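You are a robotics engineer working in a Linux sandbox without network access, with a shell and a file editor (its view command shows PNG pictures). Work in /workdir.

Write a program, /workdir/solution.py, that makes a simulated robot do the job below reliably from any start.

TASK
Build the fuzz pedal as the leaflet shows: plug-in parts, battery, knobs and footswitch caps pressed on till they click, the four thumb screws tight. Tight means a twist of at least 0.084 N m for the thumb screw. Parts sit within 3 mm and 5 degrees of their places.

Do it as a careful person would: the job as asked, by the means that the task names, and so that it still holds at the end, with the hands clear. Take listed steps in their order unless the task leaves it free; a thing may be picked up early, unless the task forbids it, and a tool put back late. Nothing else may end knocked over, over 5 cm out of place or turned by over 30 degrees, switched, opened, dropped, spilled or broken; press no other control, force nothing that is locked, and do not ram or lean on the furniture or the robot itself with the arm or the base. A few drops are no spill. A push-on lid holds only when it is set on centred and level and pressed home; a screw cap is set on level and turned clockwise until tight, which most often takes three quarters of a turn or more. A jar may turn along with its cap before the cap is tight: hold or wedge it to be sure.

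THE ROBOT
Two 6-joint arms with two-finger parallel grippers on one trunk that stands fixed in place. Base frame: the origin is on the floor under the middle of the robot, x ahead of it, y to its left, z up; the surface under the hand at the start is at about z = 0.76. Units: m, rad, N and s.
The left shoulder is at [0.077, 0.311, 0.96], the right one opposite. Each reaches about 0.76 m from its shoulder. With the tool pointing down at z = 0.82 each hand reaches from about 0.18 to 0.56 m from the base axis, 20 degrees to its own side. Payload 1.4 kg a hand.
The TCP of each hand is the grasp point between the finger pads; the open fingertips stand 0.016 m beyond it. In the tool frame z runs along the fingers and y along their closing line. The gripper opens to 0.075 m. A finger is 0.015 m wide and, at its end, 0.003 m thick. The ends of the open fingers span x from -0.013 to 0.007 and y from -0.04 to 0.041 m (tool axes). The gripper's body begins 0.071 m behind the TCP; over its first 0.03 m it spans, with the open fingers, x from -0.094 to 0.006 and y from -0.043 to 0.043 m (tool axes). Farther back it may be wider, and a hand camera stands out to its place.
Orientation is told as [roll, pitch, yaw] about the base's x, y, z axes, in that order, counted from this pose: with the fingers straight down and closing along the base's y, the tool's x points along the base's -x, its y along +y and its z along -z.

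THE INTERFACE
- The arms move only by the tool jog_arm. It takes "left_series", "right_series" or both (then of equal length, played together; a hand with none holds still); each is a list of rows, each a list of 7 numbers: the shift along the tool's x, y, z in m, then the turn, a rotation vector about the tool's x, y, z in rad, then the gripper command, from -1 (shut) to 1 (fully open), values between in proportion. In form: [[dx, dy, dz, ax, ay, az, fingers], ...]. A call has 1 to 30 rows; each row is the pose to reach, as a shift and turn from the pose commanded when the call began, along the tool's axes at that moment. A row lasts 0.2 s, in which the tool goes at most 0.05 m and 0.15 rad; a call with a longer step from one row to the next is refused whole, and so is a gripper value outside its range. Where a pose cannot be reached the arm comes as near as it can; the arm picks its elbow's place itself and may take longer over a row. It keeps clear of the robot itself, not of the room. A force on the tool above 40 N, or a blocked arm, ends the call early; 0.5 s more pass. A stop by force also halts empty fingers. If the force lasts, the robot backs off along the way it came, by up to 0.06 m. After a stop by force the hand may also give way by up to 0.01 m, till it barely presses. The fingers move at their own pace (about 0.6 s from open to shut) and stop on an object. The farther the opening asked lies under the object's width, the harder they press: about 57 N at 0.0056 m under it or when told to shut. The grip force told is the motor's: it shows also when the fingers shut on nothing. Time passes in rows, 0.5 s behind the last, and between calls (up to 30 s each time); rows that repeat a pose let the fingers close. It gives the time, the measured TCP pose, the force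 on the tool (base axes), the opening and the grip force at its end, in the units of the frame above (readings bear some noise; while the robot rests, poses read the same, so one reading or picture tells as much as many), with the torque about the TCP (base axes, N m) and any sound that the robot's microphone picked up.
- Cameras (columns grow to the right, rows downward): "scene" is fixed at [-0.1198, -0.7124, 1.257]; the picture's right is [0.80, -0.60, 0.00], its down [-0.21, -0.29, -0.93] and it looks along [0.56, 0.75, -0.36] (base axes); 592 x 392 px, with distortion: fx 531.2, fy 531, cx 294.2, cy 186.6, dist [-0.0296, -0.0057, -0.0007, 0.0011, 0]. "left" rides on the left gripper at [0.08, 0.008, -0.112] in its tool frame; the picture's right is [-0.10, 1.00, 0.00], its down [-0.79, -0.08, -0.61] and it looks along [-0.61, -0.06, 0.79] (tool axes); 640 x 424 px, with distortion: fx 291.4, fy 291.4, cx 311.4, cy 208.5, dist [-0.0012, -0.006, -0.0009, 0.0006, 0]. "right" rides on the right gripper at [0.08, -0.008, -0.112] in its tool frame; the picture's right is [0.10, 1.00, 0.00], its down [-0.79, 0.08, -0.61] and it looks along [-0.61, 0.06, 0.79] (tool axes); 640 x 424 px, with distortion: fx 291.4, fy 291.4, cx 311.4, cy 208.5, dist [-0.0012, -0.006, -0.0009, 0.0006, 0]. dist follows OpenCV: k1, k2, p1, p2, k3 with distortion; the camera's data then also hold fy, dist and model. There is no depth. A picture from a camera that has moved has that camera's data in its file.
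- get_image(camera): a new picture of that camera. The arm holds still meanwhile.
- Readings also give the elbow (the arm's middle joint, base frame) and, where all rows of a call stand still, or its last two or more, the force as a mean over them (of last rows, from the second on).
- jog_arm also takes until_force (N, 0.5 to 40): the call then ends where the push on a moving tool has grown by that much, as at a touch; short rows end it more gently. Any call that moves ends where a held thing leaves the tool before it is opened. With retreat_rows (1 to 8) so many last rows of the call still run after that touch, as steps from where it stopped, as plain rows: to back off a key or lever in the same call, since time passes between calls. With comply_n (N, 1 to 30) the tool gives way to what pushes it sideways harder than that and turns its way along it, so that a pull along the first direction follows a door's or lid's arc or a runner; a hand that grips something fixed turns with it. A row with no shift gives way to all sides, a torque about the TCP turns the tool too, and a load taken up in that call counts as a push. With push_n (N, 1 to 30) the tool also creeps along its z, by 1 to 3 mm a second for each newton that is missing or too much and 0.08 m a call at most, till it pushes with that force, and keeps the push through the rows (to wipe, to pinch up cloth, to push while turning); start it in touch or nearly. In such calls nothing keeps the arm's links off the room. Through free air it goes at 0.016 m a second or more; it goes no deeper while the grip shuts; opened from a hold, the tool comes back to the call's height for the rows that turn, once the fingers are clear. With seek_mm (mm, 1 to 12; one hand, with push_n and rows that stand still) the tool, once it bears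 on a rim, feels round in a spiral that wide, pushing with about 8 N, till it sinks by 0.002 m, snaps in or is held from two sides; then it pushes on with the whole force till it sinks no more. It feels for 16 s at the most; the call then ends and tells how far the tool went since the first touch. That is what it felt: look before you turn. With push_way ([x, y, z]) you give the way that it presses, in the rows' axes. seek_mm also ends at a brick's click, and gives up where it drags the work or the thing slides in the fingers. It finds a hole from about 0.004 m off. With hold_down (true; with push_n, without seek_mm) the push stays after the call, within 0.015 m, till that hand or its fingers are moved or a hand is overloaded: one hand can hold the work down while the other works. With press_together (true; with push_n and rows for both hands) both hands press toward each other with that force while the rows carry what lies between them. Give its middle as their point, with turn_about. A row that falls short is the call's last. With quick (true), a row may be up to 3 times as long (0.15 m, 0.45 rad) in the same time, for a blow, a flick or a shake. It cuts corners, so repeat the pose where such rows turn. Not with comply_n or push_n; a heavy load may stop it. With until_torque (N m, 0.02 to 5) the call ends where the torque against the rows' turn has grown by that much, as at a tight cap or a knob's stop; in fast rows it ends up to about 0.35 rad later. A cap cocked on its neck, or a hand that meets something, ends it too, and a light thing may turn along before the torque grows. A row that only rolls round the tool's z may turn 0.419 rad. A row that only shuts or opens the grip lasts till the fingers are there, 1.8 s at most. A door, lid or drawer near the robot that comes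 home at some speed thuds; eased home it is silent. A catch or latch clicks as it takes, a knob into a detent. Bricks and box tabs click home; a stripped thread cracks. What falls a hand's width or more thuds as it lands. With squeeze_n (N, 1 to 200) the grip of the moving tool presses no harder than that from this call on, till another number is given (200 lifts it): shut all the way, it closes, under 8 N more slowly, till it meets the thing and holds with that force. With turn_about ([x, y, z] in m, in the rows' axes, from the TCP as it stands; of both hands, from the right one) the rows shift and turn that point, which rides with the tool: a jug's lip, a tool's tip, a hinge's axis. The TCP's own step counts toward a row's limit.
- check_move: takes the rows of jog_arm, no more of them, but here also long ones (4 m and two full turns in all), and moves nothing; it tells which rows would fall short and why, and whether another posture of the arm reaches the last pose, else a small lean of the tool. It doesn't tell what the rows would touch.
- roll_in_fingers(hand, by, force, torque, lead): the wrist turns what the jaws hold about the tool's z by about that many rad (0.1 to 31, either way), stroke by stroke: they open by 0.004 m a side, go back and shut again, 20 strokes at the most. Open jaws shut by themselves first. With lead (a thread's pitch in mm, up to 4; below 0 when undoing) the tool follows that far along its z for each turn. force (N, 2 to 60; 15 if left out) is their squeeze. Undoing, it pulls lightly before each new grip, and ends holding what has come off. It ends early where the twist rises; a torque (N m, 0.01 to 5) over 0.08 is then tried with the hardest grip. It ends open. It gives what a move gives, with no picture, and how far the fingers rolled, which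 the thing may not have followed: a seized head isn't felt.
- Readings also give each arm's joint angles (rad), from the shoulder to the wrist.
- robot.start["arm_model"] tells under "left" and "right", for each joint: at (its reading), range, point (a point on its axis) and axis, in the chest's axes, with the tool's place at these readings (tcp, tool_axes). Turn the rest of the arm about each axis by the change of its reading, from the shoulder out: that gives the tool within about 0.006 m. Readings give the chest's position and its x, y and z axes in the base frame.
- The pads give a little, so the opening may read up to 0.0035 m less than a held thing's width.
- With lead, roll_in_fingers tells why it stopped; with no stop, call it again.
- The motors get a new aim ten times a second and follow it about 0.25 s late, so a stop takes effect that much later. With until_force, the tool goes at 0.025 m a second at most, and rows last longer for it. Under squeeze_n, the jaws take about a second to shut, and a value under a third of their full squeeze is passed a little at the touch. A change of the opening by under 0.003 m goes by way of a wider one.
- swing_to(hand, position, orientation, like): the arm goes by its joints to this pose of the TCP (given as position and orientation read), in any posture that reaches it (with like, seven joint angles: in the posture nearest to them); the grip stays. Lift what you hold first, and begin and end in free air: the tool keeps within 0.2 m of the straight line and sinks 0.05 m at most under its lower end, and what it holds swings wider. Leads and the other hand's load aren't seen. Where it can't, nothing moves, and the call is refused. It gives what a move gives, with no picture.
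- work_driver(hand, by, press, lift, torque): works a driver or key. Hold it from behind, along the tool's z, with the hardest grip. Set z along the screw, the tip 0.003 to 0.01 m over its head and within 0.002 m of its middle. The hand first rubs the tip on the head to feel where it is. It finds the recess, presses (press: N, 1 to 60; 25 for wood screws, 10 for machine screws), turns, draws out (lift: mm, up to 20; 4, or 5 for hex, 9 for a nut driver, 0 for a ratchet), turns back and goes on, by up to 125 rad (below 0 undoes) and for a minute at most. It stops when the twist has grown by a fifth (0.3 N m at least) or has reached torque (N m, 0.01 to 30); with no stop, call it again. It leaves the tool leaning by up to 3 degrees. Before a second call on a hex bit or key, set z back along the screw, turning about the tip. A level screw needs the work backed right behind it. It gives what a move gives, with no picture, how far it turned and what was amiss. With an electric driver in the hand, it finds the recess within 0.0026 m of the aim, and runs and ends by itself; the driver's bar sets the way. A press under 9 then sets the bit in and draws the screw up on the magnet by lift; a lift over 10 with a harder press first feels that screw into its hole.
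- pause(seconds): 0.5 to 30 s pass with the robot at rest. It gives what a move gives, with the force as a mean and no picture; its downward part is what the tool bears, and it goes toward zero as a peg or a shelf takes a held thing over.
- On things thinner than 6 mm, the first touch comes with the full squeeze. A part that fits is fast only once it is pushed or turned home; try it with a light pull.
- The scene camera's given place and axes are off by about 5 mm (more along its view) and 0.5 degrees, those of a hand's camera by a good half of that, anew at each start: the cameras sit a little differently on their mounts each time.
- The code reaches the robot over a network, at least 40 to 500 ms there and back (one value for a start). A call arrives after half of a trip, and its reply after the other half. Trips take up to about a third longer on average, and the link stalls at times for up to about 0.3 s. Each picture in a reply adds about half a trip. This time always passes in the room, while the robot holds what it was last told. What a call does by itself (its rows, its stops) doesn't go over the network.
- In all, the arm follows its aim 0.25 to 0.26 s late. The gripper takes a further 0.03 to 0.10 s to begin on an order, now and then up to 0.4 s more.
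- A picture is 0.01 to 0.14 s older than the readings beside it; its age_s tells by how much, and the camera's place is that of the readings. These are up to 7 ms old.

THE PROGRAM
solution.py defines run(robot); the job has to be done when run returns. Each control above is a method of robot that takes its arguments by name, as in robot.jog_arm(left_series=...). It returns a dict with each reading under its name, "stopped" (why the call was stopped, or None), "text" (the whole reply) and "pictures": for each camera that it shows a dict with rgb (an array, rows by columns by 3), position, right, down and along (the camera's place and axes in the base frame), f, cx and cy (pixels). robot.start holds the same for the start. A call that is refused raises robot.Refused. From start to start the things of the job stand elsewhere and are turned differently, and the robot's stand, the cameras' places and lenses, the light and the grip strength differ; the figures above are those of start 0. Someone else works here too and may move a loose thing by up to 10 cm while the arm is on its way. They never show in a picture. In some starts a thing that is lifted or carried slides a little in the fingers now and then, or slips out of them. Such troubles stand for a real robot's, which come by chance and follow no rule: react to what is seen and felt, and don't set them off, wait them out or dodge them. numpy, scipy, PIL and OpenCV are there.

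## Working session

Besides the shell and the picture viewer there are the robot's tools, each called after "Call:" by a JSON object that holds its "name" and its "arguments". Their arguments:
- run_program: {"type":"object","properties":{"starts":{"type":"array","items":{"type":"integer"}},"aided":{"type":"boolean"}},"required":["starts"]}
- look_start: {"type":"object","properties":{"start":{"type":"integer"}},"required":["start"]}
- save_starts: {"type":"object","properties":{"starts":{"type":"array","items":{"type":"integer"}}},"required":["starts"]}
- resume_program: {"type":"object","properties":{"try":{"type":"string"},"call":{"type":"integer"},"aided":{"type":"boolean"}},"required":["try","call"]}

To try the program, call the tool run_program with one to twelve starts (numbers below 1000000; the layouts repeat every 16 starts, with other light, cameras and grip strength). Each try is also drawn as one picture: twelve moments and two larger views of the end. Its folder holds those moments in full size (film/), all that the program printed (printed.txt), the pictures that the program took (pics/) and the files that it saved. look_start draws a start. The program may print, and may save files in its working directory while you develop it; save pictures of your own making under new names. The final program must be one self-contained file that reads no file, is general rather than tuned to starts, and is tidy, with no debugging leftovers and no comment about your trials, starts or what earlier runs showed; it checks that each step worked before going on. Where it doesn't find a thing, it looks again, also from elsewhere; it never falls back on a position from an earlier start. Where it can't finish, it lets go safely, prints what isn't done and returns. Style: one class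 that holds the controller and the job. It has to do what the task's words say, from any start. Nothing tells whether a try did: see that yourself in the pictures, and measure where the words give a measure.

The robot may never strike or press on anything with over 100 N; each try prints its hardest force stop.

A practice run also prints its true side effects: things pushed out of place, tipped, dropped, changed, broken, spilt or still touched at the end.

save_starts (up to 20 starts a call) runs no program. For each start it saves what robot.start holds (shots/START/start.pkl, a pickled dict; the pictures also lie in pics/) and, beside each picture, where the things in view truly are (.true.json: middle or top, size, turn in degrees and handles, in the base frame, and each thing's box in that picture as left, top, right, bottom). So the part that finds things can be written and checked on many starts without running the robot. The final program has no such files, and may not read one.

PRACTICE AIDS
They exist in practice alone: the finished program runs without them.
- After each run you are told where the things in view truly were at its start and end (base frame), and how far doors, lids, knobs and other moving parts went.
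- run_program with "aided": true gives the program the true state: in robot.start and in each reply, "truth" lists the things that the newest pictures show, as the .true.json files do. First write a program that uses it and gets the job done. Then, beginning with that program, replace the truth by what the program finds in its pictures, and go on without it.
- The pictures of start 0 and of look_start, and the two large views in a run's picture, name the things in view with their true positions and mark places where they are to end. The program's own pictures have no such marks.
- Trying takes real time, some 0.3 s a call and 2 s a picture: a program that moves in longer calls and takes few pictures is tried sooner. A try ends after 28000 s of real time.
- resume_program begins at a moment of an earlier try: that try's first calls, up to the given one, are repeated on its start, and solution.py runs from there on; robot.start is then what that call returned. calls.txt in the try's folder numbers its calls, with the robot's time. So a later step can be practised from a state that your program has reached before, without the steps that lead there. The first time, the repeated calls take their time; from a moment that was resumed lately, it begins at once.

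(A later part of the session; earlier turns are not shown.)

```bash
cd /workdir; cat dev/rp.py; cat > dev/u6.py <<'E'
import sys,glob,pickle,numpy as np
sys.path.insert(0,'/workdir/dev')
from runner import *
for s,a,b_ in ((49,415,426),(57,1130,1140),(60,365,377)):
    C=read_calls(f'/workdir/runs/026_start{s}'); side='right' if s==57 else 'left'
    for n in range(a,b_+2):
        nm,k,r=C[n]
        if nm=='jog_arm':
            rows=np.array(k.get(side+'_series',[[0]*7]))
            print(s,n,len(rows),(rows[-1,:3]*1000).round(1),(np.array(r[side+'_position'])*1000).round(1),r[side+'_ft_force'],round(r[side+'_width']*1000,1))
        else: print(s,n,nm)
E
cd dev; python3 u6.py
```

```text
"""replays a logged run from a checkpoint and stops at the n-th call"""
from runner import *
def upto(run,ck,stop,action):
    r=Replay(f'/workdir/runs/{run}'); r.n=ck; r.calls=r.calls[:stop+1]; b=thaw(f'/workdir/runs/{run}/ck{ck}.pkl',r)
    try: action(b)
    except (Done,Setback) as e: pass
    return b
49 415 7 [ -2.1  14.5 -81.2] [458.2 214.4 875.4] [1.5, -0.5, -1.5] 74.6
49 416 15 [52.8  1.5 63.7] [476.  263.8 826. ] [-0.5, -0.2, 1.0] 18.7
49 417 get_image
49 418 3 [-2.5  0.6 -8.6] [474.6 262.9 826.6] [2.3, -0.5, -0.3] 18.7
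49 419 7 [ 1.1 -3.3 26.5] [474.2 261.6 807.8] [-1.1, 0.3, 0.4] 18.7
49 420 3 [-0.2  1.3 -0.5] [473.3 262.  805.2] [0.0, 0.2, -0.4] 18.7
49 421 3 [ -2.3   4.  -13.5] [473.5 262.  806.1] [1.2, -0.3, -1.9] 18.7
49 422 3 [-0.5 -0.1 -0.9] [475.7 262.3 810.1] [2.3, -0.8, -1.8] 18.7
49 423 3 [ 3.7 -4.2 13.3] [474.4 261.8 808.1] [-0.5, 1.4, 0.9] 18.7
49 424 3 [-1.3  1.1  0.7] [473.4 261.3 805.8] [-3.6, 1.2, 0.3] 18.7
49 425 3 [ -2.1   2.6 -12.5] [473.7 262.1 806.7] [-0.3, 0.3, -1.2] 18.7
49 426 3 [-1.8  1.  -0.7] [478.4 261.1 810. ] [1.8, 0.0, -0.9] 18.7
49 427 3 [ 1.1 -0.6  4.4] [478.3 261.2 809.6] [-2.1, 0.5, 0.3] 26.0
57 1130 7 [ -0.3  -4.5 -69.1] [ 509.5 -230.2  874.3] [0.7, 0.9, -1.9] 74.3
57 1131 16 [-5.8 -1.7 62.6] [ 516.7 -219.7  827. ] [-0.6, 1.3, 1.3] 29.6
57 1132 get_image
57 1133 8 [ 0.6  0.8 21.6] [ 514.9 -218.5  804.7] [-0.9, -0.6, 1.3] 29.6
57 1134 3 [-5.4 -0.8 -7.6] [ 516.7 -217.7  802.5] [4.0, 0.1, -0.6] 29.6
57 1135 3 [ 0.5  0.1 -7.3] [ 515.9 -218.2  804.5] [2.8, 0.5, -1.7] 29.6
57 1136 3 [-1.5 -0.4 -1. ] [ 517.4 -218.2  806.9] [3.6, 0.9, -0.4] 29.6
57 1137 3 [ 5.2  1.5 14.6] [ 516.5 -218.5  805.7] [-5.1, -0.2, 0.7] 29.6
57 1138 3 [0.6 0.2 0.9] [ 515.8 -218.5  802.4] [-4.2, -0.9, 1.0] 29.6
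57 1139 3 [ -5.6  -1.3 -14.7] [ 517.6 -217.9  805.1] [-1.4, 0.1, -0.9] 29.6
57 1140 3 [3.1 0.5 4.5] [ 519.7 -218.3  810.3] [-1.4, -0.4, 0.2] 29.6
57 1141 3 [-4.3 -1.5 -4. ] [ 520.3 -217.3  810.9] [0.0, 0.6, 0.1] 36.9
60 365 7 [ -4.9  24.5 -88.1] [536.   68.5 877.8] [0.0, 0.7, -2.1] 74.9
60 366 21 [ 60.2 -12.9  71.2] [552.3 117.1 822.8] [0.9, -0.3, 1.7] 19.1
60 367 get_image
60 368 3 [ -9.8  -3.6 -17.6] [551.6 117.1 823.1] [-1.7, 1.3, -1.6] 19.1
60 369 3 [-2.5 -0.2 -2.8] [553.4 116.5 827. ] [1.3, -0.3, -1.4] 19.1
60 370 7 [20.1 -0.3 35.2] [551.6 116.8 808.5] [-0.4, -0.1, 1.8] 19.1
60 371 3 [-2.2 -0.4  0.3] [550.5 116.6 802.5] [-2.5, 1.4, 1.2] 19.1
60 372 3 [-11.9   0.8 -18.3] [553.  117.3 805.4] [-1.7, 0.3, -1.9] 19.1
60 373 3 [-2.2 -1.9 -3.2] [556.1 115.7 811. ] [-0.1, 1.1, -1.2] 19.1
60 374 3 [13.3  3.  18.9] [554.4 117.5 809.8] [-0.4, -0.8, 1.0] 19.1
60 375 3 [-0.5 -1.   0.7] [553.  117.6 804.2] [-5.8, 2.1, -0.3] 19.1
60 376 3 [-13.   -0.9 -20.1] [555.2 116.4 811.6] [0.8, -0.8, -1.1] 19.1
60 377 3 [12.2  0.6 17.4] [555.5 116.4 810.1] [1.7, -0.6, 0.8] 19.1
60 378 3 [-6.1 -0.6 -8.1] [556.3 116.  810.3] [0.5, -1.1, -0.8] 26.4
```

```bash
cd /workdir; cat > dev/e9.py <<'E'
def sub(f,a,b):
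    p=f'/workdir/src/{f}.py'; t=open(p).read(); assert t.count(a)==1,(f,a,t.count(a)); open(p,'w').write(t.replace(a,b))
sub('f_move','def settle(self, hand, goal, tolerance, point=None):','def settle(self, hand, goal, tolerance, point=None, tries=12):')
sub('f_move','for attempt in range(12):','for attempt in range(tries):')
sub('g_handle','''        self.settle(hand, shifted(thing.pose @ grip.tool, UP * rise), np.r_[[MM] * 2, 3 * MM, [2 * DEG] * 3])
        self.glide(hand, shifted(thing.pose @ grip.tool, UP * MM), pace=0.004)
        if (hand.pose - thing.pose @ grip.tool)[2, 3] < 4 * MM:
            self.settle(hand, thing.pose @ grip.tool, np.r_[[0.6 * MM] * 3, [1.5 * DEG] * 3], apply(inverse(grip.tool), grip.contact))
        if (hand.pose - thing.pose @ grip.tool)[2, 3] > 2.2 * MM:
''','''        tool, pinch = thing.pose @ grip.tool, apply(inverse(grip.tool), grip.contact)
        self.settle(hand, shifted(tool, UP * rise), np.r_[[MM] * 2, 3 * MM, [2 * DEG] * 3])
        self.glide(hand, shifted(tool, UP * MM), pace=0.004)
        for tries, leeway in ((2, 8 * MM), (12, 4 * MM)):
            if (hand.pose - tool)[2, 3] < leeway:
                self.settle(hand, tool, np.r_[[0.6 * MM] * 3, [1.5 * DEG] * 3], pinch, tries)
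        if (hand.pose - tool)[2, 3] > 2.2 * MM:
''')
sub('c_const','VIEWS_KEPT, ATTEMPTS = 8, 5','VIEWS_KEPT, ATTEMPTS = 8, 6')
E
python3 dev/e9.py; sed -i 's/^prog.FREE_STROKES=11$//' dev/x14.py; cd dev; (timeout 280 python3 smoke.py left x14 2>&1 | tail -1) & (timeout 280 python3 smoke.py right x14 2>&1 | tail -1); wait; cd ..; printf 'import sys\nsys.path.insert(0,"/workdir/dev")\nfrom x14 import run\n' > solution.py; rm -rf src_bak_029; cp -r src src_bak_029; df -h /workdir | tail -1
```

```text
['capa 45', 'capa 23', 'chip 22', 'rela 19', 'tran 20', 'tran 20', 'batt 21', 'park 1', 'park 0']
['<lamb 0', 'fetch 0', 'pane 23', 'scre 26', 'scre 23', 'scre 25', 'scre 23', 'tight 46', 'tight 45', 'tight 45', 'tight 45', 'knob 19', 'knob 19', 'knob 19', 'cap 21', 'cap 21', 'park 0', 'park 1']
/dev/vda        252G   22G   60G  27% /
```

Call:
{"name": "run_program", "arguments": {"starts": [80,82,83,85,86,88,89,90,91,93,94,95]}}

```text
start 80: the program ran to its end; ended at 2624 s after 1159 calls; force stops 0; side effects: none; picture: runs/029_start80/film.png
truly, at the start (base frame, m): circuit board middle [0.618, 0.178, 0.817], turned -90.0 degrees; pedal face panel middle [0.589, -0.217, 0.805], turned -93.0 degrees; transistor middle [0.478, 0.139, 0.793], turned -103.0 degrees; transistor middle [0.553, 0.208, 0.793], turned -160.0 degrees; capacitor middle [0.552, 0.09, 0.795], turned -123.0 degrees; capacitor middle [0.589, 0.256, 0.795], turned 116.0 degrees; amplifier chip middle [0.559, 0.134, 0.791], turned 69.0 degrees; relay middle [0.613, 0.101, 0.794], turned 38.0 degrees; pedal battery middle [0.489, 0.194, 0.8], turned 18.0 degrees; thumb screw middle [0.464, -0.138, 0.796], turned 177.0 degrees; thumb screw middle [0.461, -0.186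, 0.796], turned 177.0 degrees; thumb screw middle [0.465, -0.253, 0.795], turned 28.0 degrees; thumb screw middle [0.456, -0.282, 0.796], turned 177.0 degrees; pedal knob middle [0.503, -0.14, 0.794], turned -93.0 degrees; pedal knob middle [0.499, -0.212, 0.794], turned -43.0 degrees; pedal knob middle [0.495, -0.284, 0.794], turned 7.0 degrees
truly, at the end (base frame, m): circuit board middle [0.376, -0.097, 0.792], turned -97.0 degrees; pedal face panel middle [0.357, -0.095, 0.803], turned -97.0 degrees; transistor middle [0.349, -0.125, 0.782], turned 62.0 degrees; capacitor middle [0.372, -0.127, 0.785], turned -139.0 degrees; capacitor middle [0.38, -0.066, 0.783], turned -93.0 degrees; amplifier chip middle [0.353, -0.094, 0.78], turned 83.0 degrees; relay middle [0.376, -0.097, 0.783], turned 83.0 degrees; pedal battery middle [0.32, -0.09, 0.776], turned -98.0 degrees; thumb screw middle [0.399, -0.165, 0.801], turned 54.0 degrees; thumb screw middle [0.416, -0.038, 0.801], turned 58.0 degrees; thumb screw middle [0.315, -0.024, 0.801], turned 116.0 degrees; thumb screw middle [0.298, -0.152, 0.801], turned 84.0 degrees; pedal knob middle [0.393, -0.135, 0.809], turned -98.0 degrees; pedal knob middle [0.398, -0.099, 0.809], turned -96.0 degrees; pedal knob middle [0.402, -0.064, 0.809], turned -96.0 degrees; footswitch cap middle [0.322, -0.133, 0.814], turned -125.0 degrees
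surve 16, fetch 30, boar 35, capa 37, capa 36, chip 89, rela 40, tran 38, tran 40, batt 39, surve 17, fetch 30, pane 50, scre 43, scre 43, scre 53, scre 50, tight 72, tight 73, tight 65, tight 73, knob 39, knob 37, knob 45, cap 33, cap 35, park 0, park 1
The pedal is built.

start 82: the program ran to its end; ended at 3362 s after 1273 calls; force stops 0; side effects: none; picture: runs/029_start82/film.png
truly, at the start (base frame, m): circuit board middle [0.618, 0.178, 0.817], turned -90.0 degrees; pedal face panel middle [0.606, -0.218, 0.805], turned -90.0 degrees; transistor middle [0.489, 0.246, 0.794], turned -90.0 degrees; transistor middle [0.489, 0.144, 0.794], turned -90.0 degrees; capacitor middle [0.555, 0.09, 0.795], turned 70.0 degrees; capacitor middle [0.609, 0.106, 0.795], turned -58.0 degrees; amplifier chip middle [0.645, 0.264, 0.791], turned -127.0 degrees; relay middle [0.538, 0.13, 0.795], turned -90.0 degrees; pedal battery middle [0.536, 0.232, 0.795], turned -40.0 degrees; thumb screw middle [0.477, -0.146, 0.796], turned -180.0 degrees; thumb screw middle [0.477, -0.194, 0.796], turned -180.0 degrees; thumb screw middle [0.477, -0.242, 0.796], turned -180.0 degrees; thumb screw middle [0.477, -0.29, 0.796], turned -180.0 degrees; pedal knob middle [0.516, -0.146, 0.794], turned -90.0 degrees; pedal knob middle [0.516, -0.218, 0.794], turned -40.0 degrees; pedal knob middle [0.516, -0.29, 0.794], turned 10.0 degrees
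truly, at the end (base frame, m): circuit board middle [0.386, -0.093, 0.792], turned -111.0 degrees; pedal face panel middle [0.369, -0.085, 0.803], turned -111.0 degrees; transistor middle [0.354, -0.113, 0.781], turned -40.0 degrees; transistor middle [0.376, -0.056, 0.781], turned -140.0 degrees; capacitor middle [0.375, -0.122, 0.784], turned 67.0 degrees; capacitor middle [0.397, -0.064, 0.783], turned -59.0 degrees; amplifier chip middle [0.365, -0.084, 0.78], turned -112.0 degrees; relay middle [0.386, -0.093, 0.783], turned -110.0 degrees; pedal battery middle [0.334, -0.072, 0.775], turned -111.0 degrees; thumb screw middle [0.344, -0.007, 0.801], turned 161.0 degrees; thumb screw middle [0.439, -0.044, 0.801], turned 91.0 degrees; thumb screw middle [0.393, -0.164, 0.801], turned 92.0 degrees; thumb screw middle [0.298, -0.127, 0.801], turned 174.0 degrees; pedal knob middle [0.394, -0.134, 0.809], turned -112.0 degrees; pedal knob middle [0.407, -0.101, 0.809], turned -110.0 degrees; pedal knob middle [0.42, -0.067, 0.809], turned -112.0 degrees
surve 16, fetch 35, boar 37, capa 31, capa 42, chip 82, rela 40, tran 44, tran 43, batt 41, surve 17, fetch 33, pane 45, scre 58, scre 43, scre 129, scre 54, tight 77, tight 71, tight 74, tight 69, knob 39, knob 45, knob 35, cap 36, cap 36, park 0, park 1
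The pedal is built.

start 83: the program ran to its end; ended at 3122 s after 1201 calls; force stops 0; side effects: none; picture: runs/029_start83/film.png
truly, at the start (base frame, m): circuit board middle [0.618, 0.178, 0.817], turned -90.0 degrees; pedal face panel middle [0.606, -0.218, 0.805], turned -90.0 degrees; transistor middle [0.473, 0.18, 0.793], turned -140.0 degrees; transistor middle [0.538, 0.167, 0.793], turned 104.0 degrees; capacitor middle [0.564, 0.151, 0.795], turned 32.0 degrees; capacitor middle [0.463, 0.101, 0.791], turned -77.0 degrees; amplifier chip middle [0.625, 0.261, 0.791], turned -164.0 degrees; relay middle [0.592, 0.1, 0.794], turned -109.0 degrees; pedal battery middle [0.538, 0.218, 0.795], turned -86.0 degrees; thumb screw middle [0.477, -0.146, 0.796], turned -180.0 degrees; thumb screw middle [0.477, -0.194, 0.796], turned -180.0 degrees; thumb screw middle [0.463, -0.221, 0.795], turned 92.0 degrees; thumb screw middle [0.477, -0.29, 0.796], turned -180.0 degrees; pedal knob middle [0.516, -0.146, 0.794], turned -90.0 degrees; pedal knob middle [0.516, -0.218, 0.794], turned -40.0 degrees; pedal knob middle [0.516, -0.29, 0.794], turned 10.0 degrees
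truly, at the end (base frame, m): circuit board middle [0.398, -0.094, 0.792], turned -109.0 degrees; pedal face panel middle [0.38, -0.088, 0.803], turned -109.0 degrees; transistor middle [0.366, -0.115, 0.781], turned 88.0 degrees; capacitor middle [0.408, -0.064, 0.783], turned 164.0 degrees; capacitor middle [0.388, -0.123, 0.783], turned 44.0 degrees; amplifier chip middle [0.376, -0.086, 0.78], turned 71.0 degrees; relay middle [0.398, -0.093, 0.783], turned -109.0 degrees; pedal battery middle [0.344, -0.076, 0.775], turned -110.0 degrees; thumb screw middle [0.407, -0.165, 0.801], turned 135.0 degrees; thumb screw middle [0.448, -0.043, 0.801], turned 84.0 degrees; thumb screw middle [0.311, -0.133, 0.801], turned 79.0 degrees; thumb screw middle [0.352, -0.011, 0.801], turned -143.0 degrees; pedal knob middle [0.418, -0.101, 0.809], turned -110.0 degrees; pedal knob middle [0.43, -0.066, 0.809], turned -110.0 degrees; pedal knob middle [0.407, -0.135, 0.809], turned -109.0 degrees; footswitch cap middle [0.365, -0.038, 0.814], turned -76.0 degrees
surve 16, fetch 30, boar 42, capa 59, capa 33, chip 81, rela 36, tran 33, tran 37, batt 41, surve 17, fetch 31, pane 52, scre 46, scre 61, scre 42, scre 74, tight 64, tight 72, tight 77, tight 61, knob 36, knob 37, knob 42, cap 36, cap 44, park 0, park 1
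The pedal is built.

start 85: the program ran to its end; ended at 2620 s after 1156 calls; force stops 0; side effects: none; picture: runs/029_start85/film.png
truly, at the start (base frame, m): circuit board middle [0.618, 0.178, 0.817], turned -90.0 degrees; pedal face panel middle [0.593, -0.21, 0.805], turned -89.0 degrees; transistor middle [0.525, 0.172, 0.793], turned -65.0 degrees; transistor middle [0.521, 0.102, 0.793], turned -74.0 degrees; capacitor middle [0.493, 0.264, 0.795], turned 156.0 degrees; capacitor middle [0.629, 0.265, 0.795], turned 141.0 degrees; amplifier chip middle [0.488, 0.114, 0.798], turned -99.0 degrees; relay middle [0.561, 0.131, 0.794], turned 30.0 degrees; pedal battery middle [0.538, 0.218, 0.795], turned -86.0 degrees; thumb screw middle [0.463, -0.14, 0.796], turned -179.0 degrees; thumb screw middle [0.464, -0.188, 0.796], turned -179.0 degrees; thumb screw middle [0.464, -0.236, 0.796], turned -179.0 degrees; thumb screw middle [0.465, -0.284, 0.796], turned -179.0 degrees; pedal knob middle [0.502, -0.139, 0.794], turned -89.0 degrees; pedal knob middle [0.503, -0.211, 0.794], turned -39.0 degrees; pedal knob middle [0.504, -0.283, 0.794], turned 11.0 degrees
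truly, at the end (base frame, m): circuit board middle [0.391, -0.111, 0.792], turned -115.0 degrees; pedal face panel middle [0.374, -0.102, 0.803], turned -116.0 degrees; transistor middle [0.384, -0.073, 0.781], turned -146.0 degrees; transistor middle [0.357, -0.129, 0.781], turned 88.0 degrees; capacitor middle [0.378, -0.139, 0.784], turned -45.0 degrees; capacitor middle [0.405, -0.083, 0.785], turned 161.0 degrees; amplifier chip middle [0.371, -0.101, 0.78], turned -115.0 degrees; relay middle [0.392, -0.11, 0.783], turned 65.0 degrees; pedal battery middle [0.341, -0.086, 0.775], turned -115.0 degrees; thumb screw middle [0.3, -0.138, 0.801], turned 124.0 degrees; thumb screw middle [0.392, -0.182, 0.801], turned -164.0 degrees; thumb screw middle [0.448, -0.065, 0.801], turned 167.0 degrees; thumb screw middle [0.356, -0.022, 0.801], turned -155.0 degrees; pedal knob middle [0.427, -0.087, 0.809], turned -117.0 degrees; pedal knob middle [0.411, -0.12, 0.809], turned -116.0 degrees; pedal knob middle [0.396, -0.152, 0.809], turned -115.0 degrees
surve 16, fetch 34, boar 34, capa 33, capa 34, chip 39, rela 52, tran 55, tran 81, batt 40, surve 17, fetch 29, pane 42, scre 45, scre 45, scre 52, scre 37, tight 81, tight 76, tight 64, tight 66, knob 34, knob 33, knob 34, cap 43, cap 39, park 0, park 1
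The pedal is built.

start 86: the program ran to its end; ended at 2481 s after 1093 calls; force stops 0; side effects: none; picture: runs/029_start86/film.png
truly, at the start (base frame, m): circuit board middle [0.618, 0.178, 0.817], turned -90.0 degrees; pedal face panel middle [0.606, -0.218, 0.805], turned -90.0 degrees; transistor middle [0.489, 0.246, 0.794], turned -90.0 degrees; transistor middle [0.545, 0.146, 0.793], turned 44.0 degrees; capacitor middle [0.497, 0.203, 0.795], turned -5.0 degrees; capacitor middle [0.602, 0.104, 0.795], turned 6.0 degrees; amplifier chip middle [0.473, 0.145, 0.791], turned 94.0 degrees; relay middle [0.536, 0.11, 0.795], turned 38.0 degrees; pedal battery middle [0.538, 0.218, 0.795], turned -86.0 degrees; thumb screw middle [0.477, -0.146, 0.796], turned -180.0 degrees; thumb screw middle [0.477, -0.194, 0.796], turned -180.0 degrees; thumb screw middle [0.474, -0.258, 0.795], turned 172.0 degrees; thumb screw middle [0.477, -0.29, 0.796], turned -180.0 degrees; pedal knob middle [0.516, -0.146, 0.794], turned -90.0 degrees; pedal knob middle [0.516, -0.218, 0.794], turned -40.0 degrees; pedal knob middle [0.516, -0.29, 0.794], turned 10.0 degrees
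truly, at the end (base frame, m): circuit board middle [0.381, -0.089, 0.792], turned -100.0 degrees; pedal face panel middle [0.363, -0.085, 0.803], turned -100.0 degrees; transistor middle [0.353, -0.115, 0.781], turned -163.0 degrees; capacitor middle [0.376, -0.119, 0.783], turned 125.0 degrees; capacitor middle [0.387, -0.058, 0.783], turned 2.0 degrees; amplifier chip middle [0.359, -0.084, 0.779], turned 80.0 degrees; relay middle [0.381, -0.088, 0.783], turned 79.0 degrees; pedal battery middle [0.326, -0.079, 0.775], turned -101.0 degrees; thumb screw middle [0.324, -0.013, 0.801], turned 77.0 degrees; thumb screw middle [0.425, -0.032, 0.801], turned 95.0 degrees; thumb screw middle [0.301, -0.14, 0.801], turned -146.0 degrees; thumb screw middle [0.401, -0.159, 0.801], turned 120.0 degrees; pedal knob middle [0.403, -0.093, 0.809], turned -100.0 degrees; pedal knob middle [0.396, -0.128, 0.809], turned -99.0 degrees; pedal knob middle [0.409, -0.057, 0.809], turned -102.0 degrees; footswitch cap middle [0.326, -0.121, 0.814], turned -179.0 degrees
surve 16, fetch 29, boar 33, capa 41, capa 36, chip 34, rela 35, tran 37, tran 42, batt 37, surve 17, fetch 30, pane 42, scre 42, scre 50, scre 54, scre 39, tight 69, tight 68, tight 71, tight 95, knob 38, knob 34, knob 31, cap 36, cap 36, park 0, park 1
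The pedal is built.

start 88: the program ran to its end; ended at 2503 s after 1074 calls; force stops 0; side effects: none; picture: runs/029_start88/film.png
truly, at the start (base frame, m): circuit board middle [0.618, 0.178, 0.817], turned -90.0 degrees; pedal face panel middle [0.606, -0.218, 0.805], turned -90.0 degrees; transistor middle [0.558, 0.169, 0.793], turned -127.0 degrees; transistor middle [0.538, 0.094, 0.793], turned 93.0 degrees; capacitor middle [0.489, 0.212, 0.796], turned -90.0 degrees; capacitor middle [0.505, 0.099, 0.795], turned 67.0 degrees; amplifier chip middle [0.468, 0.166, 0.791], turned 110.0 degrees; relay middle [0.516, 0.164, 0.794], turned -15.0 degrees; pedal battery middle [0.538, 0.218, 0.795], turned -86.0 degrees; thumb screw middle [0.477, -0.146, 0.796], turned 180.0 degrees; thumb screw middle [0.467, -0.206, 0.795], turned 27.0 degrees; thumb screw middle [0.477, -0.242, 0.796], turned 180.0 degrees; thumb screw middle [0.477, -0.29, 0.796], turned 180.0 degrees; pedal knob middle [0.516, -0.146, 0.794], turned -90.0 degrees; pedal knob middle [0.516, -0.218, 0.794], turned -40.0 degrees; pedal knob middle [0.516, -0.29, 0.794], turned 10.0 degrees
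truly, at the end (base frame, m): circuit board middle [0.393, -0.087, 0.792], turned -95.0 degrees; pedal face panel middle [0.374, -0.086, 0.803], turned -95.0 degrees; transistor middle [0.367, -0.116, 0.781], turned 106.0 degrees; capacitor middle [0.39, -0.118, 0.784], turned -164.0 degrees; capacitor middle [0.396, -0.056, 0.783], turned -130.0 degrees; amplifier chip middle [0.37, -0.085, 0.78], turned -95.0 degrees; relay middle [0.393, -0.087, 0.783], turned -95.0 degrees; pedal battery middle [0.337, -0.082, 0.775], turned -95.0 degrees; thumb screw middle [0.329, -0.017, 0.801], turned 67.0 degrees; thumb screw middle [0.318, -0.145, 0.801], turned -20.0 degrees; thumb screw middle [0.431, -0.026, 0.801], turned -160.0 degrees; thumb screw middle [0.42, -0.154, 0.801], turned 177.0 degrees; pedal knob middle [0.412, -0.125, 0.809], turned -96.0 degrees; pedal knob middle [0.415, -0.089, 0.809], turned -95.0 degrees; pedal knob middle [0.418, -0.053, 0.809], turned -95.0 degrees; footswitch cap middle [0.341, -0.125, 0.814], turned -148.0 degrees
surve 16, fetch 33, boar 39, capa 35, capa 37, chip 61, rela 37, tran 42, tran 40, batt 39, surve 17, fetch 26, pane 44, scre 41, scre 38, scre 42, scre 41, tight 63, tight 63, tight 63, tight 60, knob 40, knob 40, knob 34, cap 45, cap 37, park 0, park 1
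The pedal is built.

start 89: the program ran to its end; ended at 3139 s after 1220 calls; force stops 0; side effects: none; picture: runs/029_start89/film.png
truly, at the start (base frame, m): circuit board middle [0.618, 0.178, 0.817], turned -90.0 degrees; pedal face panel middle [0.606, -0.218, 0.805], turned -90.0 degrees; capacitor middle [0.477, 0.253, 0.795], turned 175.0 degrees; capacitor middle [0.542, 0.094, 0.795], turned -89.0 degrees; amplifier chip middle [0.622, 0.257, 0.791], turned 163.0 degrees; relay middle [0.52, 0.138, 0.794], turned -109.0 degrees; pedal battery middle [0.533, 0.231, 0.795], turned -74.0 degrees; thumb screw middle [0.477, -0.146, 0.796], turned -180.0 degrees; thumb screw middle [0.477, -0.194, 0.796], turned -180.0 degrees; thumb screw middle [0.477, -0.242, 0.796], turned -180.0 degrees; thumb screw middle [0.477, -0.29, 0.796], turned -180.0 degrees; pedal knob middle [0.516, -0.146, 0.794], turned -90.0 degrees; pedal knob middle [0.516, -0.218, 0.794], turned -40.0 degrees; pedal knob middle [0.516, -0.29, 0.794], turned 10.0 degrees; footswitch cap middle [0.516, -0.182, 0.791], turned -90.0 degrees; footswitch cap middle [0.516, -0.254, 0.791], turned -90.0 degrees
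truly, at the end (base frame, m): circuit board middle [0.385, -0.1, 0.792], turned -107.0 degrees; pedal face panel middle [0.367, -0.094, 0.803], turned -106.0 degrees; transistor middle [0.354, -0.123, 0.781], turned 23.0 degrees; capacitor middle [0.376, -0.129, 0.784], turned -85.0 degrees; capacitor middle [0.394, -0.07, 0.784], turned 70.0 degrees; amplifier chip middle [0.363, -0.093, 0.78], turned 73.0 degrees; relay middle [0.385, -0.1, 0.782], turned -107.0 degrees; pedal battery middle [0.331, -0.083, 0.775], turned -107.0 degrees; thumb screw middle [0.336, -0.018, 0.801], turned 100.0 degrees; thumb screw middle [0.434, -0.047, 0.801], turned 151.0 degrees; thumb screw middle [0.397, -0.17, 0.801], turned 135.0 degrees; thumb screw middle [0.3, -0.141, 0.801], turned -89.0 degrees; pedal knob middle [0.406, -0.106, 0.809], turned -105.0 degrees; pedal knob middle [0.396, -0.14, 0.809], turned -107.0 degrees; pedal knob middle [0.417, -0.072, 0.809], turned -108.0 degrees; footswitch cap middle [0.326, -0.126, 0.814], turned 165.0 degrees
surve 16, fetch 27, boar 39, capa 34, capa 122, chip 34, rela 37, tran 92, tran 46, batt 37, surve 17, fetch 32, pane 38, scre 49, scre 43, scre 42, scre 45, tight 79, tight 65, tight 66, tight 66, knob 37, knob 46, knob 39, cap 36, cap 35, park 0, park 1
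The pedal is built.

start 90: the program ran to its end; ended at 2814 s after 1253 calls; force stops 0; side effects: none; picture: runs/029_start90/film.png
truly, at the start (base frame, m): circuit board middle [0.618, 0.178, 0.817], turned -90.0 degrees; pedal face panel middle [0.603, -0.21, 0.805], turned -88.0 degrees; transistor middle [0.573, 0.101, 0.793], turned -72.0 degrees; transistor middle [0.504, 0.15, 0.793], turned -93.0 degrees; capacitor middle [0.646, 0.1, 0.795], turned -48.0 degrees; capacitor middle [0.466, 0.097, 0.795], turned 30.0 degrees; amplifier chip middle [0.543, 0.104, 0.791], turned 18.0 degrees; relay middle [0.556, 0.161, 0.796], turned -125.0 degrees; pedal battery middle [0.538, 0.218, 0.795], turned -86.0 degrees; thumb screw middle [0.471, -0.143, 0.796], turned -178.0 degrees; thumb screw middle [0.473, -0.191, 0.796], turned -178.0 degrees; thumb screw middle [0.467, -0.227, 0.795], turned 59.0 degrees; thumb screw middle [0.476, -0.287, 0.796], turned -178.0 degrees; pedal knob middle [0.51, -0.142, 0.794], turned -88.0 degrees; pedal knob middle [0.513, -0.213, 0.794], turned -38.0 degrees; pedal knob middle [0.515, -0.285, 0.794], turned 12.0 degrees
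truly, at the end (base frame, m): circuit board middle [0.375, -0.11, 0.792], turned -113.0 degrees; pedal face panel middle [0.358, -0.103, 0.803], turned -113.0 degrees; transistor middle [0.366, -0.073, 0.781], turned -39.0 degrees; transistor middle [0.341, -0.13, 0.781], turned -142.0 degrees; capacitor middle [0.387, -0.082, 0.783], turned -6.0 degrees; capacitor middle [0.363, -0.139, 0.783], turned -27.0 degrees; amplifier chip middle [0.353, -0.101, 0.78], turned 67.0 degrees; relay middle [0.375, -0.11, 0.783], turned 67.0 degrees; pedal battery middle [0.324, -0.088, 0.775], turned -113.0 degrees; thumb screw middle [0.43, -0.063, 0.801], turned 56.0 degrees; thumb screw middle [0.38, -0.182, 0.801], turned 45.0 degrees; thumb screw middle [0.286, -0.142, 0.801], turned -75.0 degrees; thumb screw middle [0.336, -0.024, 0.801], turned 84.0 degrees; pedal knob middle [0.395, -0.119, 0.809], turned -114.0 degrees; pedal knob middle [0.409, -0.086, 0.809], turned -112.0 degrees; pedal knob middle [0.381, -0.152, 0.809], turned -112.0 degrees
surve 16, fetch 29, boar 37, capa 32, capa 42, chip 79, rela 93, tran 35, tran 32, batt 39, surve 17, fetch 28, pane 75, scre 46, scre 48, scre 61, scre 45, tight 71, tight 83, tight 85, tight 69, knob 36, knob 37, knob 40, cap 38, cap 39, park 0, park 1
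Setback: the right arm was stopped on its way. | The pedal is built.

start 91: the program ran to its end; ended at 2492 s after 1123 calls; force stops 0; side effects: none; picture: runs/029_start91/film.png
truly, at the start (base frame, m): circuit board middle [0.619, 0.147, 0.817], turned 88.0 degrees; pedal face panel middle [0.596, -0.208, 0.805], turned -90.0 degrees; transistor middle [0.615, 0.236, 0.793], turned -164.0 degrees; transistor middle [0.489, 0.144, 0.794], turned -90.0 degrees; capacitor middle [0.559, 0.091, 0.795], turned -122.0 degrees; capacitor middle [0.521, 0.119, 0.795], turned 103.0 degrees; amplifier chip middle [0.655, 0.234, 0.791], turned 102.0 degrees; relay middle [0.548, 0.163, 0.794], turned 95.0 degrees; pedal battery middle [0.536, 0.228, 0.795], turned -162.0 degrees; thumb screw middle [0.466, -0.137, 0.796], turned -180.0 degrees; thumb screw middle [0.467, -0.185, 0.796], turned -180.0 degrees; thumb screw middle [0.467, -0.233, 0.796], turned -180.0 degrees; thumb screw middle [0.467, -0.281, 0.796], turned -180.0 degrees; pedal knob middle [0.505, -0.136, 0.794], turned -90.0 degrees; pedal knob middle [0.506, -0.208, 0.794], turned -40.0 degrees; pedal knob middle [0.506, -0.28, 0.794], turned 10.0 degrees
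truly, at the end (base frame, m): circuit board middle [0.381, -0.099, 0.792], turned -102.0 degrees; pedal face panel middle [0.362, -0.096, 0.803], turned -102.0 degrees; transistor middle [0.352, -0.125, 0.781], turned 45.0 degrees; capacitor middle [0.388, -0.069, 0.784], turned -111.0 degrees; capacitor middle [0.375, -0.129, 0.784], turned -126.0 degrees; amplifier chip middle [0.359, -0.094, 0.78], turned 79.0 degrees; relay middle [0.381, -0.099, 0.783], turned 78.0 degrees; pedal battery middle [0.326, -0.088, 0.775], turned -103.0 degrees; thumb screw middle [0.299, -0.148, 0.801], turned -128.0 degrees; thumb screw middle [0.399, -0.169, 0.801], turned -144.0 degrees; thumb screw middle [0.426, -0.043, 0.801], turned 139.0 degrees; thumb screw middle [0.326, -0.022, 0.801], turned -179.0 degrees; pedal knob middle [0.403, -0.104, 0.809], turned -103.0 degrees; pedal knob middle [0.41, -0.068, 0.809], turned -101.0 degrees; pedal knob middle [0.395, -0.139, 0.809], turned -102.0 degrees; footswitch cap middle [0.342, -0.048, 0.814], turned -165.0 degrees
surve 16, fetch 30, boar 53, capa 35, capa 38, chip 54, rela 37, tran 44, tran 45, batt 37, surve 17, fetch 29, pane 39, scre 40, scre 39, scre 63, scre 44, tight 71, tight 61, tight 67, tight 74, knob 36, knob 39, knob 41, cap 37, cap 36, park 0, park 1
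The pedal is built.

start 93: the program ran to its end; ended at 2010 s after 928 calls; force stops 0; side effects: none; picture: runs/029_start93/film.png
truly, at the start (base frame, m): circuit board middle [0.618, 0.178, 0.817], turned -90.0 degrees; pedal face panel middle [0.602, -0.214, 0.805], turned -90.0 degrees; transistor middle [0.562, 0.13, 0.793], turned -99.0 degrees; transistor middle [0.624, 0.094, 0.793], turned -31.0 degrees; capacitor middle [0.635, 0.262, 0.795], turned 59.0 degrees; capacitor middle [0.655, 0.092, 0.795], turned 73.0 degrees; amplifier chip middle [0.502, 0.089, 0.791], turned -22.0 degrees; relay middle [0.56, 0.246, 0.794], turned -17.0 degrees; pedal battery middle [0.497, 0.236, 0.799], turned -36.0 degrees; thumb screw middle [0.474, -0.142, 0.796], turned 180.0 degrees; thumb screw middle [0.476, -0.178, 0.795], turned 49.0 degrees; thumb screw middle [0.46, -0.215, 0.795], turned -158.0 degrees; thumb screw middle [0.461, -0.3, 0.795], turned -162.0 degrees; pedal knob middle [0.513, -0.142, 0.794], turned -90.0 degrees; pedal knob middle [0.512, -0.214, 0.794], turned -40.0 degrees; pedal knob middle [0.464, -0.256, 0.794], turned -99.0 degrees
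truly, at the end (base frame, m): circuit board middle [0.378, -0.089, 0.792], turned -90.0 degrees; pedal face panel middle [0.36, -0.089, 0.803], turned -90.0 degrees; transistor middle [0.355, -0.12, 0.783], turned -161.0 degrees; capacitor middle [0.378, -0.12, 0.785], turned 53.0 degrees; capacitor middle [0.379, -0.058, 0.784], turned 139.0 degrees; amplifier chip middle [0.355, -0.089, 0.78], turned -90.0 degrees; relay middle [0.378, -0.089, 0.783], turned -90.0 degrees; pedal battery middle [0.323, -0.089, 0.775], turned -91.0 degrees; thumb screw middle [0.474, -0.142, 0.796], turned 180.0 degrees; thumb screw middle [0.476, -0.178, 0.795], turned 49.0 degrees; thumb screw middle [0.294, -0.153, 0.769], turned -5.0 degrees; thumb screw middle [0.461, -0.3, 0.795], turned -162.0 degrees; pedal knob middle [0.513, -0.142, 0.794], turned -90.0 degrees; pedal knob middle [0.512, -0.214, 0.794], turned -40.0 degrees; pedal knob middle [0.464, -0.256, 0.794], turned -99.0 degrees; footswitch cap middle [0.512, -0.178, 0.791], turned -90.0 degrees
surve 16, fetch 29, boar 35, capa 40, capa 40, chip 38, rela 53, tran 35, tran 94, batt 43, surve 17, fetch 28, pane 48, scre 408 FAILED, park 0, park 4
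Setback: the fingers do not get down to the transistor. | Setback: the screw does not lie in its place. | Setback: no grip takes the screw where it is to go. | Setback: a screw is not to be found. | Setback: no grip takes the screw where it is to go. | Setback: no grip takes the screw where it is to go. | Setback: the screw lies where it cannot be gripped. | Not done: fit a screw, fit a screw, fit a screw, fit a screw, tighten a screw, tighten a screw, tighten a screw, tighten a screw, fit a knob, fit a knob, fit a knob, fit a cap, fit a cap.

start 94: the program ran to its end; ended at 3014 s after 1264 calls; force stops 0; side effects: none; picture: runs/029_start94/film.png
truly, at the start (base frame, m): circuit board middle [0.618, 0.178, 0.817], turned -90.0 degrees; pedal face panel middle [0.606, -0.218, 0.805], turned -90.0 degrees; transistor middle [0.489, 0.144, 0.794], turned -90.0 degrees; capacitor middle [0.514, 0.108, 0.795], turned -119.0 degrees; capacitor middle [0.489, 0.174, 0.796], turned -168.0 degrees; amplifier chip middle [0.583, 0.093, 0.791], turned 177.0 degrees; relay middle [0.645, 0.265, 0.794], turned -174.0 degrees; pedal battery middle [0.538, 0.218, 0.795], turned -86.0 degrees; thumb screw middle [0.477, -0.146, 0.796], turned 180.0 degrees; thumb screw middle [0.465, -0.202, 0.795], turned -128.0 degrees; thumb screw middle [0.477, -0.242, 0.796], turned 180.0 degrees; thumb screw middle [0.477, -0.29, 0.796], turned 180.0 degrees; pedal knob middle [0.516, -0.146, 0.794], turned -90.0 degrees; pedal knob middle [0.516, -0.218, 0.794], turned -40.0 degrees; pedal knob middle [0.516, -0.29, 0.794], turned 10.0 degrees; footswitch cap middle [0.516, -0.182, 0.791], turned -90.0 degrees
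truly, at the end (base frame, m): circuit board middle [0.374, -0.071, 0.792], turned -102.0 degrees; pedal face panel middle [0.356, -0.067, 0.803], turned -102.0 degrees; transistor middle [0.358, -0.036, 0.781], turned 120.0 degrees; transistor middle [0.345, -0.096, 0.781], turned 47.0 degrees; capacitor middle [0.381, -0.041, 0.784], turned 36.0 degrees; capacitor middle [0.367, -0.101, 0.784], turned 22.0 degrees; amplifier chip middle [0.351, -0.066, 0.78], turned 78.0 degrees; relay middle [0.374, -0.071, 0.783], turned 78.0 degrees; pedal battery middle [0.319, -0.059, 0.775], turned -101.0 degrees; thumb screw middle [0.319, 0.006, 0.801], turned 99.0 degrees; thumb screw middle [0.292, -0.12, 0.801], turned -176.0 degrees; thumb screw middle [0.392, -0.141, 0.801], turned 69.0 degrees; thumb screw middle [0.419, -0.015, 0.801], turned 156.0 degrees; pedal knob middle [0.388, -0.111, 0.809], turned -104.0 degrees; pedal knob middle [0.395, -0.076, 0.809], turned -102.0 degrees; pedal knob middle [0.403, -0.041, 0.809], turned -102.0 degrees
surve 16, fetch 30, boar 33, capa 66, capa 33, chip 66, rela 70, tran 43, tran 35, batt 174, surve 17, fetch 31, pane 46, scre 45, scre 41, scre 44, scre 47, tight 72, tight 66, tight 64, tight 63, knob 33, knob 31, knob 30, cap 31, cap 36, park 0, park 1
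Setback: the battery does not click. | The pedal is built.

start 95: the program ran to its end; ended at 2719 s after 1157 calls; force stops 0; side effects: none; picture: runs/029_start95/film.png
truly, at the start (base frame, m): circuit board middle [0.618, 0.178, 0.817], turned -90.0 degrees; pedal face panel middle [0.606, -0.218, 0.805], turned -90.0 degrees; transistor middle [0.542, 0.169, 0.793], turned -97.0 degrees; transistor middle [0.489, 0.177, 0.793], turned 139.0 degrees; capacitor middle [0.512, 0.196, 0.791], turned -131.0 degrees; capacitor middle [0.564, 0.131, 0.795], turned 118.0 degrees; amplifier chip middle [0.52, 0.139, 0.791], turned -66.0 degrees; relay middle [0.554, 0.095, 0.794], turned -111.0 degrees; pedal battery middle [0.538, 0.218, 0.795], turned -86.0 degrees; thumb screw middle [0.477, -0.146, 0.796], turned 180.0 degrees; thumb screw middle [0.476, -0.208, 0.795], turned -11.0 degrees; thumb screw middle [0.477, -0.242, 0.796], turned 180.0 degrees; thumb screw middle [0.477, -0.29, 0.796], turned 180.0 degrees; pedal knob middle [0.516, -0.146, 0.794], turned -90.0 degrees; pedal knob middle [0.516, -0.218, 0.794], turned -40.0 degrees; pedal knob middle [0.516, -0.29, 0.794], turned 10.0 degrees
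truly, at the end (base frame, m): circuit board middle [0.396, -0.105, 0.792], turned -107.0 degrees; pedal face panel middle [0.378, -0.101, 0.803], turned -107.0 degrees; transistor middle [0.365, -0.128, 0.781], turned 23.0 degrees; capacitor middle [0.387, -0.135, 0.783], turned -138.0 degrees; capacitor middle [0.405, -0.076, 0.783], turned 119.0 degrees; amplifier chip middle [0.374, -0.098, 0.78], turned -107.0 degrees; relay middle [0.396, -0.105, 0.783], turned -107.0 degrees; pedal battery middle [0.342, -0.09, 0.775], turned -107.0 degrees; thumb screw middle [0.445, -0.053, 0.801], turned 85.0 degrees; thumb screw middle [0.311, -0.147, 0.801], turned -46.0 degrees; thumb screw middle [0.348, -0.024, 0.801], turned -166.0 degrees; thumb screw middle [0.408, -0.177, 0.801], turned -159.0 degrees; pedal knob middle [0.417, -0.112, 0.809], turned -106.0 degrees; pedal knob middle [0.428, -0.077, 0.809], turned -107.0 degrees; pedal knob middle [0.407, -0.146, 0.809], turned -106.0 degrees; footswitch cap middle [0.361, -0.052, 0.814], turned 166.0 degrees
surve 16, fetch 34, boar 40, capa 97, capa 36, chip 39, rela 37, tran 43, tran 44, batt 39, surve 17, fetch 33, pane 39, scre 41, scre 54, scre 45, scre 39, tight 70, tight 64, tight 65, tight 64, knob 35, knob 37, knob 37, cap 51, cap 40, park 0, park 1
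The pedal is built.
```

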